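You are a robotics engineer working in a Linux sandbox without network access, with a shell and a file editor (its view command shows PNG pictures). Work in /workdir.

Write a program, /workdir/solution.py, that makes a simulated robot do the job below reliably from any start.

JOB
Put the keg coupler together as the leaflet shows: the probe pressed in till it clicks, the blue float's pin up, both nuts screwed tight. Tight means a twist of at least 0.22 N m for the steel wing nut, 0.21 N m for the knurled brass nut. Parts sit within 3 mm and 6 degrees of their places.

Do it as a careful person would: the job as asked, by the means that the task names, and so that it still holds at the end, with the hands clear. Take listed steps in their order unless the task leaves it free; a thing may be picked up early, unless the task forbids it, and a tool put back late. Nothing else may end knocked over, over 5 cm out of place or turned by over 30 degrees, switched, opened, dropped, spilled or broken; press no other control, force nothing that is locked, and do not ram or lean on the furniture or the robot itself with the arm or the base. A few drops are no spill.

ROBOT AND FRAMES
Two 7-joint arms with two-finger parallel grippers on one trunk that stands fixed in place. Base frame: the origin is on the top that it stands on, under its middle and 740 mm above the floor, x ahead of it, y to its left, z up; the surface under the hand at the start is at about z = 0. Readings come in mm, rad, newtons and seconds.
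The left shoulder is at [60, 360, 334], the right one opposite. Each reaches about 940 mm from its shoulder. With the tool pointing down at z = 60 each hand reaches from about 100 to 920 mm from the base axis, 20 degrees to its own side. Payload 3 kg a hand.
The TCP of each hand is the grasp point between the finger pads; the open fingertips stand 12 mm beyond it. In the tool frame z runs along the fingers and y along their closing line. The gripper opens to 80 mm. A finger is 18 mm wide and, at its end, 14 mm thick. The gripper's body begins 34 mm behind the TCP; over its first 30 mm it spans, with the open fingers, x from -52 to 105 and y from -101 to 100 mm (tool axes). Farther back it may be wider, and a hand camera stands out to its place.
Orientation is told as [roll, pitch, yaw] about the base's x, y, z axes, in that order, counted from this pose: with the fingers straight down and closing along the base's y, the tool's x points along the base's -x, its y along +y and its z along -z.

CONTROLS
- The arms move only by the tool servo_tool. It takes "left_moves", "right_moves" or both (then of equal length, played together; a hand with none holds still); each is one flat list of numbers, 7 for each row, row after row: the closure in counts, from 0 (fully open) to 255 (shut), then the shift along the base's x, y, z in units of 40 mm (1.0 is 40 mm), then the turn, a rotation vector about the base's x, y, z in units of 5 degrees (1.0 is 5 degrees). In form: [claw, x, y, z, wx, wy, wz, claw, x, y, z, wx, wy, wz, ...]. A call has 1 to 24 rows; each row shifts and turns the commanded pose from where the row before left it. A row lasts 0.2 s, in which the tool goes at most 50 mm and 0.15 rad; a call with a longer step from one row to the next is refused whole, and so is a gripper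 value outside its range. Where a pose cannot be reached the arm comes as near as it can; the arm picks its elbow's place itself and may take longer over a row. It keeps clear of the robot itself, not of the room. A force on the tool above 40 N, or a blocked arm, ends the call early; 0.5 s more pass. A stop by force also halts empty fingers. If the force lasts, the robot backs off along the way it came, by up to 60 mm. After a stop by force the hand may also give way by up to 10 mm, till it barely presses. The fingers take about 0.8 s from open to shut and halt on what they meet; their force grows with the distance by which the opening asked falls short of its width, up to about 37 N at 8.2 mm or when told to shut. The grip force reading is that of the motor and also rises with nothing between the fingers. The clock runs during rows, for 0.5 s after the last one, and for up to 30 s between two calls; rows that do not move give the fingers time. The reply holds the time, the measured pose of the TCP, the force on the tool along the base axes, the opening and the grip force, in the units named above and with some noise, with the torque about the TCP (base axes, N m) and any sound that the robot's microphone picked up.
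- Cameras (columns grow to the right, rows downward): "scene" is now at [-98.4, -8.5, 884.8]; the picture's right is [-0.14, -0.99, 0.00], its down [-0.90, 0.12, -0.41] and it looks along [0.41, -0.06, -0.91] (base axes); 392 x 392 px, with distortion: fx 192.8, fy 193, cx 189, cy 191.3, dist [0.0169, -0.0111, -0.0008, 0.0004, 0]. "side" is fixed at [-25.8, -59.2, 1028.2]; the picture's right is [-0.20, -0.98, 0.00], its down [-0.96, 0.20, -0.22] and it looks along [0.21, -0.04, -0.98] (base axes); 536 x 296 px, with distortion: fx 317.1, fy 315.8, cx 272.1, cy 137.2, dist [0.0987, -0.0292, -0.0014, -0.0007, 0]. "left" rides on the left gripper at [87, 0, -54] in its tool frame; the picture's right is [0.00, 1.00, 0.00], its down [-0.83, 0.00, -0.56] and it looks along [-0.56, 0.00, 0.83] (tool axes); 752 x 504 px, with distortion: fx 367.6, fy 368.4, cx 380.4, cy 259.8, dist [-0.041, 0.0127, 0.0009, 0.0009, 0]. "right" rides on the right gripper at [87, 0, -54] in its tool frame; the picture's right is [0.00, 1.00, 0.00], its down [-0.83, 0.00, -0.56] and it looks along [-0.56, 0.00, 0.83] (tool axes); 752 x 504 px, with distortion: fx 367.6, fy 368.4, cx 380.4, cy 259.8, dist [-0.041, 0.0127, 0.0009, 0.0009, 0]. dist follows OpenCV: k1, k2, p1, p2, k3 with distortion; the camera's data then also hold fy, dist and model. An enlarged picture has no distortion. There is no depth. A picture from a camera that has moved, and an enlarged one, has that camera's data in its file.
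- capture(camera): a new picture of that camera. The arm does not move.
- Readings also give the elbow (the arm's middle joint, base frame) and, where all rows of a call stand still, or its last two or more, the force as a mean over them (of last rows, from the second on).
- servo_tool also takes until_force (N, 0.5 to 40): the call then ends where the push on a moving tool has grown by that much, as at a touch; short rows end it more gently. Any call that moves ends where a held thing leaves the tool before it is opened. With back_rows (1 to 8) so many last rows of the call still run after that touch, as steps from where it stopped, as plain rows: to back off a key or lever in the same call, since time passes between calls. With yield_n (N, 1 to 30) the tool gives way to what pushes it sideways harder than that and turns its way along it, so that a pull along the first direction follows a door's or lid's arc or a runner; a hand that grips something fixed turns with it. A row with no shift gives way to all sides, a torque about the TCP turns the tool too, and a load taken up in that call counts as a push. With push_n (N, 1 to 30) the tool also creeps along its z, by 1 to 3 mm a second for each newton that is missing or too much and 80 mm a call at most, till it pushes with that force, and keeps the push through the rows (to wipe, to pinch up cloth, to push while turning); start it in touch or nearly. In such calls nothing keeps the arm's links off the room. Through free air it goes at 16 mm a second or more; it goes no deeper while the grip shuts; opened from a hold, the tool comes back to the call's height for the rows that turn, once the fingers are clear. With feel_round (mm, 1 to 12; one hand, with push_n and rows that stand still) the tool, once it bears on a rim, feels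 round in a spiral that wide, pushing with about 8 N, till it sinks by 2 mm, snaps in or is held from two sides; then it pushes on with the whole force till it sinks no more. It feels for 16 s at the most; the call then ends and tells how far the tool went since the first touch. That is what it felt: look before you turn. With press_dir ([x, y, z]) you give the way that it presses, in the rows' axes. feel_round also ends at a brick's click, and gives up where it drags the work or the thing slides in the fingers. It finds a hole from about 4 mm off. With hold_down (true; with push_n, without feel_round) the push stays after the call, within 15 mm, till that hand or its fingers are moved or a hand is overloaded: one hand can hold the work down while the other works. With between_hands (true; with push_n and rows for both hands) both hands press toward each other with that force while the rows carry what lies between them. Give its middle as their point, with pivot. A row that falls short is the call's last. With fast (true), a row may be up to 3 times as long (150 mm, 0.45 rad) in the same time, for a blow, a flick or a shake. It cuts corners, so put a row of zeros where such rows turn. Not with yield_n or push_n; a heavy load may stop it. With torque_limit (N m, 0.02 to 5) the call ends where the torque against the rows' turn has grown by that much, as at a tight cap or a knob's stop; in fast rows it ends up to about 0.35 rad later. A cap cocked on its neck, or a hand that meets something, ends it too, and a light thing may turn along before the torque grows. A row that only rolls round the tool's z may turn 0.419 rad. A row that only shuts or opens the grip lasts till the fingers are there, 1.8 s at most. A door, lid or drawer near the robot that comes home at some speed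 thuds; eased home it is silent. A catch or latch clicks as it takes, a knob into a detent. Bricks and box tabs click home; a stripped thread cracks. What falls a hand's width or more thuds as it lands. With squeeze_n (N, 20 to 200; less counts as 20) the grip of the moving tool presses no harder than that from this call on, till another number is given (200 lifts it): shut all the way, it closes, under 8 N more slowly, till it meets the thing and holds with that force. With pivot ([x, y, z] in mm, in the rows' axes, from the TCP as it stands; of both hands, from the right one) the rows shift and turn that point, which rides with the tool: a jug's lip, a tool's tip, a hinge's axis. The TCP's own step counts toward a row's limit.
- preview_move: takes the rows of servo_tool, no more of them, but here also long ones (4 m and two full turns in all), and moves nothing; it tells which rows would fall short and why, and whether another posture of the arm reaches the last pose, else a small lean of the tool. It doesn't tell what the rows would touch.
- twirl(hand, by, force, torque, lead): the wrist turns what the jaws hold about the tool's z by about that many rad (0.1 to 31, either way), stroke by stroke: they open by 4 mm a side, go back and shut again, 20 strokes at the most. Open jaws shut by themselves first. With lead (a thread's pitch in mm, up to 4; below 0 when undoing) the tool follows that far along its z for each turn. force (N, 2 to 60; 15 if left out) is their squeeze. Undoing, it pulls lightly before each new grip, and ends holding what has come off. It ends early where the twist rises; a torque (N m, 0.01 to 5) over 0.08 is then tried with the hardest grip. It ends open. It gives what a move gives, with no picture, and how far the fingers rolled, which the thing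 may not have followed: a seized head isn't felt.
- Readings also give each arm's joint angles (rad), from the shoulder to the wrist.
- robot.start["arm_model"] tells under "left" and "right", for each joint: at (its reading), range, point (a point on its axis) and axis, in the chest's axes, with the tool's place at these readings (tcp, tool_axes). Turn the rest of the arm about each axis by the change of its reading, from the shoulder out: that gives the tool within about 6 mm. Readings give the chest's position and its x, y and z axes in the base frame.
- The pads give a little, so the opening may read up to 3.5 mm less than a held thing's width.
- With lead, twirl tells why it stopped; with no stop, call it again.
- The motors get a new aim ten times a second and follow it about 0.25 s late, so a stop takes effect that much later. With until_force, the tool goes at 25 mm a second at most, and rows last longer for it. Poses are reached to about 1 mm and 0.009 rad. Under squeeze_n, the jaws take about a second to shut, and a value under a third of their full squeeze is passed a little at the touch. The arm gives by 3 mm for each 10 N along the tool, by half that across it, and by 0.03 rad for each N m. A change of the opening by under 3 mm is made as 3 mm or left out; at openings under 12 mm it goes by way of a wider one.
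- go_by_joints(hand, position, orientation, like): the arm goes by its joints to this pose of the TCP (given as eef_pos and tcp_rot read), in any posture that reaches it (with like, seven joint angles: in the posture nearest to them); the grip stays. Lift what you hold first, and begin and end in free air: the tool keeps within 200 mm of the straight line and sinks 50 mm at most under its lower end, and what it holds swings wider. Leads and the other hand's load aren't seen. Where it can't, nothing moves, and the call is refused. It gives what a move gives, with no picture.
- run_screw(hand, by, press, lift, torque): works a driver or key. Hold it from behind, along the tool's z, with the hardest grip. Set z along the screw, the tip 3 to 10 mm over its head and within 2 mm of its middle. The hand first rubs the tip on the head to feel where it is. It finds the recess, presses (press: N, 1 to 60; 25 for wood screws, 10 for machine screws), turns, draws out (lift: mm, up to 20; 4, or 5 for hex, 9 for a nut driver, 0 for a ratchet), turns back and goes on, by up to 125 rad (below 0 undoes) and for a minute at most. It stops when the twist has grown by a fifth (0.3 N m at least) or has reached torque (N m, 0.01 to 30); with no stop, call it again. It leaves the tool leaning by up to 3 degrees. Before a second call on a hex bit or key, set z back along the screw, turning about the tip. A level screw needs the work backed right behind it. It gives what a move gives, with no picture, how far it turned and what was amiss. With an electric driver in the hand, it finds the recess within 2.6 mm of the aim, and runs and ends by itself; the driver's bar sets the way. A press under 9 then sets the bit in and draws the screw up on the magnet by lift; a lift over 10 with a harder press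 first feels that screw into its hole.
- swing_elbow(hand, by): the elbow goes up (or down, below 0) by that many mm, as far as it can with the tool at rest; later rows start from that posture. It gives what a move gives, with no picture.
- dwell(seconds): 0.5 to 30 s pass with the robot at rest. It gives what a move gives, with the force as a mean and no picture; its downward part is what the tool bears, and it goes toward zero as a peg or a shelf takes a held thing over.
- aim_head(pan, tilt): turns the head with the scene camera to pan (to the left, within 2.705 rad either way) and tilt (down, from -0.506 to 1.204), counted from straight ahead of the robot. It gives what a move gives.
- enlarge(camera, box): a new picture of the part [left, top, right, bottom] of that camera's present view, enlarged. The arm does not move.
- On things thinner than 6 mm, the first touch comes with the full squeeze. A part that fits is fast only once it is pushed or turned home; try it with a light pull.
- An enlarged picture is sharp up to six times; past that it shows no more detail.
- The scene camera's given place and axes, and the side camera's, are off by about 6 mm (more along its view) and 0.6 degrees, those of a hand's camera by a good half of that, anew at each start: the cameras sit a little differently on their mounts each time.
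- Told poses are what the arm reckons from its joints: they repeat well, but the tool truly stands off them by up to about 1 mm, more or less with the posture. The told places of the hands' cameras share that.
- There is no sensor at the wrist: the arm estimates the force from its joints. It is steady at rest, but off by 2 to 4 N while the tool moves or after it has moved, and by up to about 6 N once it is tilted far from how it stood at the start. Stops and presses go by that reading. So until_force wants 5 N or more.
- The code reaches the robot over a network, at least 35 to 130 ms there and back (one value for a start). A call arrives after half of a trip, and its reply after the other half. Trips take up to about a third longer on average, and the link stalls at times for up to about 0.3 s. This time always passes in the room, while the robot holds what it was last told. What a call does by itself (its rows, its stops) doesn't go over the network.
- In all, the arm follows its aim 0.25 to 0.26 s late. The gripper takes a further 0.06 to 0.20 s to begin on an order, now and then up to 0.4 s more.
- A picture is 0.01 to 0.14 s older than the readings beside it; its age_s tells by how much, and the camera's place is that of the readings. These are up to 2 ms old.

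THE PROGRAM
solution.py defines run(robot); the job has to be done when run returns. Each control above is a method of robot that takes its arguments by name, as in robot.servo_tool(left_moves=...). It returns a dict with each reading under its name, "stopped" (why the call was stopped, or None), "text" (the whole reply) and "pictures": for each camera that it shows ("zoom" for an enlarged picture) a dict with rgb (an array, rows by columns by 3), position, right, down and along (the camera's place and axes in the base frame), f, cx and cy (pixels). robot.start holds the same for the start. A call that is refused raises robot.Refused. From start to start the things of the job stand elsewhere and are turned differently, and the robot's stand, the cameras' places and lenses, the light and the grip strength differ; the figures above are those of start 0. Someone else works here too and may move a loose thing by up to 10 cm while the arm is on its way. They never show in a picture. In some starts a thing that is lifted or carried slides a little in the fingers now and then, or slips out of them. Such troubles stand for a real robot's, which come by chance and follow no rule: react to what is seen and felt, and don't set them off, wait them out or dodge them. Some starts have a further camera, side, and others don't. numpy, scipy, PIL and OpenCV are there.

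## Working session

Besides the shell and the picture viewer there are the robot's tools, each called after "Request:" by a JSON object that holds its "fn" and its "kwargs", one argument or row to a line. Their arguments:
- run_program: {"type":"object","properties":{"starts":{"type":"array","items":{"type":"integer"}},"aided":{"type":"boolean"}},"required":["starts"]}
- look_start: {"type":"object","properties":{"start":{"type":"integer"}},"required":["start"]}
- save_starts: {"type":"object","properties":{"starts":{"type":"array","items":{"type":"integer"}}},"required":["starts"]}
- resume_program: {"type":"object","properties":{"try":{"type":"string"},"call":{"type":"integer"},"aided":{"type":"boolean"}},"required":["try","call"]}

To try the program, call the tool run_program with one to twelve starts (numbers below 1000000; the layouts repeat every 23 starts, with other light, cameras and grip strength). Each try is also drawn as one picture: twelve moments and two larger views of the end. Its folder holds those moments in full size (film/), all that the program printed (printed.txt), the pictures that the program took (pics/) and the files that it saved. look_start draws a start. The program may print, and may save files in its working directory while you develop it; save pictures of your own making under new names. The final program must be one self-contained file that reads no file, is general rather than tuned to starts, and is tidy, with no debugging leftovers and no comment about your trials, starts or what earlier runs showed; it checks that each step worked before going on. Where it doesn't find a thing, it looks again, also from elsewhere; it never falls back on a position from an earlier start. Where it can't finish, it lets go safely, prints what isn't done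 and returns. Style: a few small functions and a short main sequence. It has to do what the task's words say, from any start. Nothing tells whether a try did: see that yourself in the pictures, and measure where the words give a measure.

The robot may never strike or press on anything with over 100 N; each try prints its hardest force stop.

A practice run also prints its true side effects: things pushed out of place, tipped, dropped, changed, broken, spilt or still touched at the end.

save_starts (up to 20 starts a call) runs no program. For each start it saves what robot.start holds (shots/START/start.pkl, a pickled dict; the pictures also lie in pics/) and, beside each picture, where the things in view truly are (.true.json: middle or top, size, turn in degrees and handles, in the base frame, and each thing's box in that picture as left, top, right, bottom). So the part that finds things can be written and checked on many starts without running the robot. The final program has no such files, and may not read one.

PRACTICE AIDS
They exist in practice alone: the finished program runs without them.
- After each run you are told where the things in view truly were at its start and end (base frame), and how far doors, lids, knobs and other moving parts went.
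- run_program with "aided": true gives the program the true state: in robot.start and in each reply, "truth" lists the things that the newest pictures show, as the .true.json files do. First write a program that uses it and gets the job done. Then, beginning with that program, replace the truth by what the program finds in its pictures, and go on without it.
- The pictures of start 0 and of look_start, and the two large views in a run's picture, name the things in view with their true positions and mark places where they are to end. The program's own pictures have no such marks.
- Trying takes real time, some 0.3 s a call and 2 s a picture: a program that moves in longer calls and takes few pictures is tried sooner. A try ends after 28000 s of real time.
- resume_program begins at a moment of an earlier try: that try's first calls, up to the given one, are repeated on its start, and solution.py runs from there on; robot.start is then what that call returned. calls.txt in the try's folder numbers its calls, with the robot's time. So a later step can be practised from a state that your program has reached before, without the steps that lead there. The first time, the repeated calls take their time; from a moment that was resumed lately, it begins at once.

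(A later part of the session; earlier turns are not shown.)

```bash
cd /workdir/dev; cat p4.py p5.py
```

```text
# ---------------------------------------------------------------- the bench

Way = namedtuple("Way", "cost tools width thickness turn", defaults=(0, 0))
OUTLOOKS = (40, 150, 60), (300, 300, 34), (430, 140, 25)    # the point looked at, and the hand's pitch
FAINT, CLEAR = 0.3, 0.42                                    # scores of a part that may be there, and that is
LEAN_COST = [-1, -0.6, -0.05, 0.05, 0.95, 1], [40, 14, 10, 3, 2, 0]    # by the cosine of the angle between fingers and part


def aimed(point, distance, rotation):
    """The tool pose from which the camera looks at a point."""
    camera = pose(rotation=rotation) @ CAMERA_MOUNT
    return pose(point - camera[:3, 2] * distance - camera[:3, 3], rotation)


class Bench:
    """Both hands, and where the things are."""

    def __init__(self, robot):
        self.robot, self.hands = robot, [Hand(robot, "left"), Hand(robot, "right")]
        self.places, self.delivered, self.fitted, self.failed, self.way = {}, set(), set(), [], None
        self.offsets = cycle([(0, 0), (70, -30), (-60, 60), (80, 80), (-60, -30)])

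    def other(self, hand):
        return self.hands[hand is self.hands[0]]

    def things(self, *without):
        return np.vstack([MAST, *(shape.solid(T) for shape, T in self.places.items() if shape not in without)])

    def plan(self, hands, ways, *without):
        """Of these ways the best that one of the hands can go: the cost, hand, way and first posture."""
        things, ways, best = self.things(*without), sorted(ways, key=lambda way: way.cost), (np.inf, None, None, None)
        fixed = np.vstack([things, *(hand.foot for hand in self.hands)])
        for batch in (ways[k:k + 40] for k in range(0, len(ways), 40)):
            batch = [way for way in batch if way.cost + 4 < best[0] and hand_gaps(way.tools[-1:], way.width, fixed) > 0.5]
            for hand in hands if batch else ():
                tools, room = np.array([way.tools for way in batch]), np.vstack([things, self.other(hand).body(PARKED)])
                gaps = np.array([hand_gaps(way.tools, way.width, np.vstack([room, hand.foot])) for way in batch])
                first, costs = hand.postures(tools[:, 0], room)
                q = first
                costs += [way.cost for way in batch] + np.maximum(25 - gaps[:, 0], 0) / 5
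                costs += np.interp(gaps.min(1), [0.5, 1, 3, 6, 15], [99, 12, 5, 2, 0])
                for failed in self.failed:
                    costs += 6 * np.exp(-(((tools[:, -1] - failed) * [3, 3, 3, 0.05]) ** 2).sum((1, 2)))
                for later in tools[:, 1:].transpose(1, 0, 2, 3):
                    q, reached = hand.chain.inverse(later, q, 10)
                    costs += np.where(reached & (hand.chain.link_gaps(q, room) > 3), hand.chain.strain(q) / 4, np.inf)
                if costs.min() < min(best[0], 99):
                    best = costs.min(), hand, batch[costs.argmin()], first[costs.argmin()]
        return best

    def go(self, hand, target, posture=None):
        balls = np.vstack([self.things(), self.other(hand).body(self.other(hand).q)])
        if posture is None:
            (posture,), (cost,) = hand.postures(target[None], balls)
            if cost == np.inf:
                raise Trouble("the %s arm has no posture for a pose" % hand.name)
        hand.travel(target, posture, balls)

    def park(self, hand):
        if np.abs(hand.q - PARKED).max() > 0.15:
            self.go(hand, hand.chain.forward(PARKED[None])[0][0], PARKED)

    def approach(self, plan):
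        """Brings the planned hand to the beginning of its way."""
        _, hand, way, posture = plan
        if hand is None:
            raise Trouble("there is no room for a hand")
        self.way = way
        self.park(self.other(hand))
        if hand.part is None:
            hand.open(way.width)
        self.go(hand, way.tools[0], posture)
        hand.servo(way.tools[0], rests=1)
        return hand, way

    def prepare(self):
        for hand in self.hands:
            x, y, z = hand.tool[:3, 3]
            if x > 500 and y * hand.side > 50:
                hand.servo(shifted(hand.tool, [0, 70 * hand.side, max(0, 340 - z)]))
            hand.servo(pose([330, hand.tool[1, 3], 370], pointing(0)), step=45)

    def look_from(self, x, y, pitch):
        """A view from each hand of its own side of the table."""
        for hand in self.hands:
            self.go(hand, aimed([x, y * hand.side, 0], 420, pointing(0, pitch)))
            if hand.mount is CAMERA_MOUNT:
                hand.calibrate()
        if any(hand.mount is CAMERA_MOUNT for hand in self.hands):
            raise Trouble("a camera does not show its fingers clearly")
        return [hand.look() for hand in self.hands]

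    def survey(self, wanted):
        """Finds what is missing, from another place each time; for the wanted part it also looks further out."""
        x, y = next(self.offsets)
        for hand in sorted(self.hands, key=lambda hand: hand.side * hand.tool[1, 3]):
            hand.open(80)
            self.go(hand, pose([330, (170 + y) * hand.side, 370], pointing(0)))
        pictures = [(hand, hand.tool, hand.picture()) for hand in self.hands]
        views = self.look_from(260 + x, 150 + y, 34)
        views[:0] = [View(picture, tool @ hand.mount, [apply(tool, cover) for cover in finger_covers(80)])
                     for hand, tool, picture in pictures]
        self.find_fixtures(Overview(views, (-20, -430), (620, 400), 2.5))
        overview = Overview(views)
        scores = {part: self.find_part(part, overview, FAINT if part is wanted else CLEAR)
                  for part in PARTS if part not in self.places and part not in self.fitted or part is wanted}
        for outlook in OUTLOOKS:
            if scores[wanted] < CLEAR:
                scores[wanted] = self.find_part(wanted, Overview(self.look_from(*outlook)), scores[wanted])
        if BORE not in self.places:
            self.find_sockets()
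        if wanted not in self.places:
            raise Trouble("it is nowhere to be seen")

    def find_fixtures(self, overview):
        def settle(shape, guesses):
            self.places[shape] = best_fit(shape, guesses, overview.views, np.diag([5, 5, 0.5, 0, 0, 0.1]), 4)[0]

        def rests(yaws, x=0):
            return [pose([x, 0, 0], turn(UP, yaw)) for yaw in yaws]

        behind = lattice(np.arange(-150, 151, 7), np.arange(-400, 401, 7), [0])
        settle(LEAFLET, search(LEAFLET, rests(range(-24, 25, 2), 560), behind, overview.views[:2], 7)[:8])
        if COUPLER not in self.places:
            settle(POST, search(POST, rests([0], 560), behind, overview.views[:2], 7))
            settle(COUPLER, overview.guesses(COUPLER, rests(range(0, 360, 4)), 5))
        free = True
        for holder in HOLDERS:
            settle(holder, overview.guesses(holder, rests(range(0, 180, 4)), 5, free))
            free = overview.outside(self.places[holder], 95, 45)

    def guesses(self, part, overview):
        """Groups of poses at which a part may be, the likeliest group first."""
        places = self.places
        if part.socket:
            yield [places[holder] @ pose([x, 0, part.socket]) for holder in HOLDERS for x in (-50, 0, 50)]
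        free = overview.outside(places[LEAFLET], 105, 215) & overview.outside(places[POST], 42, 42)
        for x, y in [(60, 86), (30, 125)] if part.colour is GREY else [(30, 30)]:
            free &= overview.outside(places[COUPLER], x, y)
        for holder in HOLDERS:
            free &= overview.outside(places[holder], 78, 28)
        for x, y, radius in (0, 0, 65), (60, 360, 140), (60, -360, 140):
            free &= overview.away([x, y], radius)
        for other in set(PARTS) & set(places) - {part}:
            free &= overview.away(other.middle(places[other]), other.radius)
        for tilt in part.tilts:
            yield overview.guesses(part, part.resting(tilt), 4 + int(part.length / 10), free)
        rest = part.resting(part.tilts[0])[0]
        yield [places[COUPLER] @ shifted(rest, p) for p in lattice([-60, -30, 30, 60], np.arange(-75, 76, 30), [0])]

    def floor(self, point):
        """The height of what a thing rests on at this point: the coupler's plate or the table."""
        return 8.0 * (np.abs(apply(np.linalg.inv(self.places[COUPLER]), point)[:2] - [0, -4]) < [58, 80]).all()

    def find_part(self, part, overview, best):
        """Takes enlarged pictures of the likely places till one shows the part clearly; gives the best score."""
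        span = 6 + part.length / 7
        for guesses in self.guesses(part, overview):
            found = [locate(part, shifted(T, self.floor(part.middle(T)) * UP), overview.views, span) for T in guesses]
            for T, _ in sorted(found, key=lambda found: -found[1])[:3]:
                shown = [view.shows(apply(T, part.core)).mean() - np.linalg.norm(view.eye - T[:3, 3]) / 1000
                         for view in overview.views[-2:]]
                view = self.hands[np.argmax(shown)].look(part.middle(T), part.size + 4 + span)
                spot = np.r_[part.middle(T)[:2], self.floor(part.middle(T))]
                others = [shifted(part.resting(tilt)[0], spot) for tilt in part.tilts if abs(tilt - tilt_of(T)) > 10]
                for T, score in [locate(part, T, [view], span / 2), *(locate(part, T, [view], span) for T in others)]:
                    score *= 0.75 if part.colour is GREY and spot[2] else 1    # grey on the grey plate tells less
                    if score > best:
                        self.places[part], best = T, score
                if best > CLEAR:
                    return best
        return best

    def ways_to_take(self, part, scatter=0):
        """Ways to come down on a part and grip it; a lying part may be gripped askew, which turns it unless it is soft.

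        A wing nut that has to be turned is best taken by its wing tips; lying with one wing up, by its two faces.
        """
        T, ways = self.places[part], []
        upright = abs(T[2, 2]) > 0.95
        along = heading(T, 0 if upright else 2)
        if upright:
            grips = [*product(range(0, 360, 9), [0], part.holds)]
        elif part.round:
            grips = [*product([0, 180], [0, 15, -15] + [30, -30] * (not part.soft), part.holds)]
        else:
            grips = [*product([90, 270], [0], [(part.length / 2, part.length, 10)])]
        if not part.round and T[2, 2] < 0.95 and abs(T[2, 1]) < 0.2:
            grips += product([0, 180], [0], [(15, 57, -12)])
        for (yaw, skew, (height, thickness, cost)), pitch in product(grips, range(-60, 61, 10)):
            swing, lean, aside, back = scatter * RANDOM.uniform([-5, -5, -4, 0], [5, 5, 4, 2])
            point, skew = apply(T, height * UP), skew + swing * (not upright)
            tool = pose(point, pointing(along + yaw + skew + swing * upright, pitch + lean)) @ pose([aside, 0, -part.depth - back])
            rise = max(self.floor(point) + 1.5 - apply(tool, lattice([-7.5, 7.5], [0], [12]))[:, 2].min(), 0)
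            tool = shifted(tool, rise * UP)
            twist = 0 if part.soft else skew
            grip = np.linalg.inv(tool) @ turned(T, twist, point)
            cost += np.interp(-grip[2, 2], *LEAN_COST) - min(grip[0, 2], 0) * 2 + abs(pitch) / 30
            cost += abs(skew) / 6 + max(abs(skew) - 15, 0) * abs(height - part.centre[2]) / 20
            cost += (rise + abs(aside)) / 2 + back + 0.3 * RANDOM.random()
            if rise < 7 and box_gaps(hand_boxes(thickness + 4), part.solid(grip)) > 0:
                tools = [tool @ pose(-distance * UP) for distance in (55, 25, 0)]
                ways += [Way(cost + 14 / spare, tools, thickness + spare + abs(skew) / 2, thickness, twist)
                         for spare in ((7, 4) if scatter else (14, 7))]
        return ways

    def plan_to_take(self, part):
        plan = self.plan(self.hands, self.ways_to_take(part), part)
        if plan[0] > 13:
            ways = [way for _ in range(8) for way in self.ways_to_take(part, 1)]
            plan = min(plan, self.plan(self.hands, ways, part), key=lambda plan: plan[0])
        return plan

    def ways_to_put(self, hand, seat):
        """Ways to lower the held part into its seat as far as the fingers allow, if that is far enough to guide it."""
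        part, base = hand.part, SEATS[hand.part].base
        tools = [seat @ pose(rotation=turn(UP, yaw)) @ np.linalg.inv(hand.grip) for yaw in range(0, 360, 10)]
        entry, balls = self.places[base][2, 3] + base.length - seat[2, 3], base.solid(self.places[base])
        for short in np.arange(0, max(entry - part.length / 5, 3), 0.5):
            if hand_gaps([shifted(tools[0], short * UP)], hand.width + 2, balls) > 0:
                rises = entry + (20 if part is PROBE else 40), (entry + short) / 2 + 6, short + 3
                return [Way(0.3 * RANDOM.random(), [shifted(tool, up * UP) for up in rises], hand.width + 10) for tool in tools]
        return []

    def ways_to_lay(self, hand):
        """Ways to let the held part go low over a free spot, as near as can be to a tilt from which it can be fitted."""
        part, things, ways = hand.part, self.things(), []
        spots = lattice(np.arange(200, 441, 20), np.arange(-240, 241, 20), [0])
        room = (cdist(spots[:, :2], things[:, :2]) - things[:, 3]).min(1)
        far = np.linalg.norm(spots - [330, 100 * hand.side, 0], axis=1)
        spots = spots[np.argsort(far / 10 - np.minimum(room, 120))[:3]]
        body = np.vstack([corners(box) for box in hand_boxes(hand.width + 14)])
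        for axis, lean in product(np.eye(3)[:2], range(-84, 85, 3)):
            tool = pose(rotation=turn(axis, lean) @ pointing(0))
            T, heights = tool @ hand.grip, apply(tool, body)[:, 2]
            lowest = min(part.bottom(T) - 0.5, heights[:48].min() + 1, heights[48:].min() - 5)
            error = min(abs(tilt_of(T) - tilt) + 2 * k for k, tilt in enumerate(part.tilts) if tilt < 180)
            error += 0 if part.round else 60 * abs(T[2, 1])
            cost, drop = error / 2 + 20 * (error > 50), part.bottom(T) - lowest
            for spot, yaw in product(spots, range(0, 360, 20) if drop < 40 else ()):
                low = pose(spot - lowest * UP, turn(UP, yaw)) @ shifted(tool, -part.middle(T) * [1, 1, 0])
                ways.append(Way(cost + drop / 4 + 0.3 * RANDOM.random(), [shifted(low, 50 * UP), low], hand.width + 14))
        return ways

    def examine(self, hand, shape, T, margin):
        """Views of a thing from where the hand is and, where there is room, from there with the wrist turned."""
        start, balls, target = hand.tool, np.vstack([self.things(), hand.foot]), (shape.middle(T), shape.size + margin)
        views = [hand.look(*target)]
        for degrees in np.array([70, -70, 45, -45]) * -np.sign(hand.q[6] + 0.8):
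            sweep = [start @ pose(rotation=turn(-UP, part * degrees)) for part in (0.3, 0.7, 1)]
            reachable = hand.chain.low[6] < hand.q[6] + np.radians(degrees) < hand.chain.high[6]
< truncated lines 254-264 >
...bove, pointing(yaw))], 50) for yaw in range(0, 360, 20)]))
        return self.examine(hand, shape, T, 8)

    def find_sockets(self):
        """Measures the coupler's two openings from near by."""
        for socket, y in ((PORT, -60), (BORE, 0)):
            guess = self.places[COUPLER] @ pose([0, y, 0])
            T, score = locate(socket, guess, self.inspect(socket, guess), 6)
            if score < 0.2:
                del self.places[COUPLER]
                raise Trouble("the coupler is not where it seemed to be")
            self.places[socket] = pose([*socket.middle(T)[:2], 0])
        x, y = self.places[BORE][:2, 3] - self.places[PORT][:2, 3]
        self.places[COUPLER] = self.places[BORE] @ pose(rotation=turn(UP, np.degrees(np.arctan2(-x, y))))


# ---------------------------------------------------------------- the job

SEATED = np.diag([1.5, 1.5, 1.5, 0.05, 0.05, 0.05])         # how far a fitted part's pose may be off
FEELERS = np.vstack([0 * UP, *(r * spokes(np.array([0, 3, 1, 4, 2, 5]) * np.pi / 3 + r) for r in (1.2, 2.3))])


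class Job(Bench):
    """The steps of the assembly."""

    def seat(self, part):
        """The pose at which a part comes to rest on its base."""
        base = SEATS[part].base
        return pose([*base.crown.middle(self.places[base])[:2], SEATS[part].height])

    def take(self, part):
        """Grips a part and lifts it; gives the hand."""
        for _ in range(3):
            planned, (hand, way) = self.places[part], self.approach(self.plan_to_take(part))
            T, score = locate(part, planned, self.examine(hand, part, planned, 8), 8)
            if score < FAINT:
                del self.places[part]
                raise Trouble("it is not where it was")
            T = self.places[part] = spun(T, planned, 0.01 if part.round else 180)
            above, near, tool = tools = T @ np.linalg.inv(planned) @ way.tools
            if np.abs(tools - way.tools).max() < 6 and hand_gaps(tools, way.width, self.things(part)).min() > 0:
                break
        else:
            raise Trouble("its place is unclear")
        del self.places[part]
        hand.servo(near, rests=1)
        for back in (8, 0):
            if hand.servo(tool @ pose(-back * UP), step=4, rests=1, until_force=10):
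                break
        if np.linalg.norm((tool - hand.tool)[:3, 3]) > 4:
            raise Trouble("something is in the way of the fingers")
        hand.open(way.thickness - 2.5 if part.soft else 0)
        hand.part, hand.bias = part, 0
        hand.grip = np.linalg.inv(hand.tool) @ turned(T, way.turn, apply(tool, part.depth * UP))
        hand.servo(shifted(hand.tool, 5 * UP), step=5)
        hand.servo(shifted(above, 5 * UP), rests=1)
        self.check_grip(hand)
        return hand

    def check_grip(self, hand):
        """Measures how the part sits between the fingers now.

        One view tells distance badly: as long as the part has not slid across the view, its distance is kept.
        """
        part, before, across = hand.part, hand.tool @ hand.grip, np.arange(-8, 8.1)
        view, axes = hand.look(part.middle(before), part.size + 5), hand.tool[:3, :3].T
        if part.soft and hand.width > 1.5 * part.radius:
            squash = np.diag([1, min(hand.width / 2 / part.radius, 1), 1, 1])
            view.matrix = view.matrix @ hand.tool @ squash @ np.linalg.inv(hand.tool)
        pivot, normal = apply(hand.tool, part.depth * UP), np.cross(before[:3, 2], axes[1])
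        skewed = [turned(before, skew, pivot, normal) for skew in (0, -4, 4, -8, 8)]
        starts = [turned(T, pitch, part.middle(T), axes[1]) for T in skewed for pitch in range(-24, 25, 3)]
        starts = search(part, starts, lattice(across, [0], across) @ axes, [view], 1)[:4]
        freedom = np.diag([2, 1, 2, 0.1 if part.soft else 0.04, 0.1, 0.05]) @ np.kron(np.eye(2), axes)
        (T, score), slid = best_fit(part, skewed, [view], freedom), best_fit(part, starts, [view], freedom)
        T, score = slid if slid[1] > 1.1 * score else (T, score)
        if score < 0.18 or not hand.holds():
            raise Trouble("it is not properly in the fingers")
        ray, change = unit(part.middle(T) - view.eye), part.middle(T) - part.middle(before)
        if abs(change @ np.cross(ray, axes[1])) < 1.5:
            hand.bias = change @ ray
        hand.grip = np.linalg.inv(hand.tool) @ spun(shifted(T, -hand.bias * ray), before, 0.01 if part.round else 180)

    def let_go(self, hand, width):
        self.places[hand.part], hand.part = hand.tool @ hand.grip, None
        hand.open(width)
        hand.withdraw()

    def lay(self, hand, unseen=False):
        """Lays the held part on the table, to be gripped anew; it has to be searched for if it may not rest there."""
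        part, (_, way) = hand.part, self.approach(self.plan([hand], self.ways_to_lay(hand)))
        hand.servo(way.tools[1], step=3, until_force=8)
        self.let_go(hand, way.width)
        if unseen or part.bottom(self.places[part]) > 6 or min(abs(tilt_of(self.places[part]) - part.tilts)) > 5:
            del self.places[part]

    def put(self, hand):
        """Puts the held part in its seat; with a grip that does not allow this, it is laid down instead."""
        part, base = hand.part, SEATS[hand.part].base
        for _ in range(3):
            grip, plan = hand.grip, self.plan([hand], self.ways_to_put(hand, self.seat(part)))
            if plan[0] > 25:
                return self.lay(hand)
            self.delivered.add(part)
            _, way = self.approach(plan)
            if hand.tool[2, 2] < -0.8:
                self.check_base(hand, base)
            self.check_grip(hand)
            if np.abs(part.solid(hand.grip) - part.solid(grip)).max() < 3:
                break
        tool = spun(pose([*self.seat(part)[:2, 3], 0]), hand.tool @ hand.grip) @ np.linalg.inv(hand.grip)
        self.insert(hand, tool, self.places[base][2, 3] + base.length, (way.tools[-1] @ grip)[2, 3] - 3)
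        self.let_go(hand, way.width)

    def check_base(self, hand, base):
        """Measures the base again with the hand that is going to put something on it."""
        T = self.places[base]
        T, score = best_fit(base.crown, [T], self.examine(hand, base.crown, T, 6), SEATED)
        if score > 0.25 and np.linalg.norm(base.crown.middle(T) - base.crown.middle(self.places[base])) < 2.5:
            self.places[base] = T if base in PARTS else pose([*base.middle(T)[:2], 0])
        elif base in self.fitted:
            self.fitted.remove(base)
            raise Trouble("the %s under it has to be looked at again" % base.name)

    def insert(self, hand, tool, entry, depth):
        """Lowers the held part's foot past the entry height to the depth, feeling round where it does not go in.

        A nut follows its hose tail first and the axis of its thread later.
        """
        def at(height, aside=0):
            return shifted(tool, aside + height * UP + drift * np.interp(entry - height, [20, 30], [0, 1]))

        top, drift = entry + 2, (self.places[SEATS[hand.part].socket] - self.seat(hand.part))[:3, 3] * [1, 1, 0]
        for height in (entry + 12, entry + 6):
            hand.servo(at(height), rests=1)
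        for aside in FEELERS:
            hand.servo(at(top, aside), rests=1)
            for height in np.linspace(top, depth - 1, 2 + int((top - depth) / 12))[1:]:
                if hand.servo(at(height, aside), step=1.2, until_force=10):
                    break
            top = (hand.tool @ hand.grip)[2, 3] + 2.5
            if top < depth + 4.5:
                return
            hand.servo(shifted(hand.tool, 2.5 * UP))
        raise Trouble("it does not go in")

    def sits(self, part, height):
        """Looks whether a part sits in its place with its foot down to this height, and else where it is near by."""
        seat, crown, across = shifted(self.places[SEATS[part].socket], height * UP), part.crown, np.arange(-4, 4.1)
        T = self.places[part] = seat
        views, lowest = self.inspect(crown, seat), (SEATS[part].home or height) - height - 2.5
        if part is FLOAT:
            seen = crown.painted(seat, views) > 0.4
        else:
            T = locate(crown, seat, views, 3)[0]
            starts = [T @ pose(rotation=turn(axis, tilt)) for axis in spokes(np.arange(8) * np.pi / 4) for tilt in (1, 7, 14, 22)]
            starts = search(crown, starts, lattice(across, across, np.arange(lowest, 6.5)), views, 1)[:4]
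            T, score = best_fit(crown, [T, *starts], views, SEATED, 1)
            self.places[part], seen = T, score > FAINT
        if not seen:
            del self.places[part]
        x, y, z = crown.middle(T) - crown.middle(seat)
        return seen and np.hypot(x, y) < 2.4 and lowest < z < 2.4 and tilt_of(T) < 5

    def settled(self, part):
        """Whether a part that was brought to its seat sits in it; a soft one that lies askew gets a push."""
        seat = self.seat(part)
        if np.linalg.norm((self.places.get(part, seat) - seat)[:3, 3]) > 40:
            return False
        if self.sits(part, seat[2, 3]):
            return True
        if not (part.soft and part in self.places):
            return False
        self.push(part, 10)
        return self.sits(part, seat[2, 3])

    def mount(self, part):
        """Finds a part, puts it in its seat and sees that it is there."""
        socket, base = SEATS[part][:2]
        if base in PARTS and base not in self.fitted:
            self.mount(base)
        self.fitted.discard(part)
        for _ in range(4):
            if part in self.delivered and self.settled(part):
                return self.fitted.add(part)
            if part not in self.places or socket not in self.places:
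                self.survey(part)
            try:
                self.put(self.take(part))
            except Trouble:
                self.places.pop(part, None)
                raise
        raise Trouble("it is not in its place yet")

    def push(self, part, force):
        """Pushes down on a part with the shut fingers; tells whether it clicked."""
        top = np.r_[self.seat(part)[:2, 3], part.solid(self.places[part])[:, 2].max()]
        ways = [Way(0, [pose(top + up * UP, pointing(yaw)) for up in (45, 15)], 0) for yaw in range(0, 360, 20)]
        hand, way = self.approach(self.plan(self.hands, ways, part))
        hand.servo(way.tools[1], rests=1)
        hand.servo(shifted(way.tools[1], -18 * UP), step=0.8, until_force=force)
        clicked = "snap" in hand.text or "click" in hand.text
        hand.withdraw()
        return clicked

    def press(self, part):
        """Presses a part in till it clicks."""
        if not (self.push(part, 26) or self.push(part, 32)):
            raise Trouble("it does not click")
        if not self.sits(part, SEATS[part].home):
            raise Trouble("it is not home")

    def tighten(self, nut):
        """Screws a nut down with the longest strokes that there is room for, and sees that it is home."""
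        if nut not in self.places or nut not in self.fitted:
            self.mount(nut)
        socket, _, _, home = SEATS[nut]
        centre, width = self.places[socket][:3, 3] + (home + nut.length + 3.5) * UP, 44 if nut.round else 76
        ways = [Way(400 / stroke, [pose(centre + 45 * UP, pointing(yaw))] +
                    [pose(centre, pointing(yaw - share * stroke)) for share in np.linspace(0, 1, 9)], width, turn=stroke)
                for yaw in range(0, 360, 10) for stroke in ((180, 120, 90, 60, 40) if nut.round else (180,))]
        hand, way = self.approach(self.plan(self.hands, ways, nut))
        wings = heading(self.places.pop(nut), 1)
        if hand.servo(way.tools[1], step=5, until_force=10):
            raise Trouble("something is in the way of the fingers")
        self.wind(hand, way, nut, wings)
        hand.withdraw()
        if not self.sits(nut, home):
            raise Trouble("it is not home")

    def wind(self, hand, way, nut, wings):
        """Turns a nut round by round, till after two rounds in a row it has borne more than the twist asked for.

        Wings stop the fingers; on a round nut they slide, so its twist is tried apart.
        """
        def angle():
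            return (heading(way.tools[1]) - heading(hand.tool) + 90) % 360 - 90

        def grip(at):
            hand.screw(-angle(), fast=True, rests=1)
            hand.servo(way.tools[1], rests=1)
            hand.screw(at, fast=True, rests=1)
            hand.open(0)
            if abs(hand.width - 2 * nut.radius) > 4:
                raise Trouble("the fingers do not sit on the hub")

        hub, proofs = 0 if nut.round else heading(way.tools[1]) - wings - 15, 0
        for _ in range(9):
            for _ in range(360 // way.turn):
                grip(0 if nut.round else (hub + 10) % 180 - 10)
                tight = "asked" in hand.screw(way.turn - angle(), torque_limit=0.7)
                hub = angle() - 15 * tight
                hand.open(way.width)
                if tight:
                    break
            if nut.round:
                grip(0)
                tight = "asked" in hand.read(self.robot.twirl(hand=hand.name, by=0.3, force=60, torque=0.25, lead=PITCH))
                hand.open(way.width)
            proofs = proofs + 1 if tight else 0
            if proofs == 2:
                return
        raise Trouble("it does not get tight")

    def recover(self):
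        """Gets the hands empty and out of narrow places."""
        for hand in self.hands:
            hand.move(rests=2)
            if hand.part and not hand.holds():
                hand.part = None
            if not hand.part and hand.holds():
                hand.open(min(hand.width + 12, 80))
            hand.withdraw()
            if hand.part:
                self.lay(hand, unseen=hand.part.soft)

    def attempt(self, step, *parts):
        """Tries a step till it works; tells whether it did."""
        for _ in range(15):
            try:
                self.recover()
                step(*parts)
                return True
            except (Trouble, self.robot.Refused) as trouble:
                print(step.__name__, *(part.name for part in parts), "-", trouble)
                self.failed += [self.way.tools[-1]] if self.way else []
        return False

    def finish(self):
        for hand in self.hands:
            self.park(hand)


def run(robot):
    job = Job(robot)
    steps = [(job.mount, PROBE), (job.press, PROBE), (job.mount, FLOAT), (job.mount, SEAL), (job.mount, STEEL_TAIL),
             (job.mount, WING_NUT), (job.tighten, WING_NUT), (job.mount, VALVE), (job.mount, BRASS_TAIL),
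             (job.mount, BRASS_NUT), (job.tighten, BRASS_NUT)]
    job.attempt(job.prepare)
    while steps and job.attempt(*steps[0]):
        del steps[0]
    job.attempt(job.finish)
    print("Not done: " + ", ".join(step.__name__ + " " + part.name for step, part in steps) if steps else "Done.")
```

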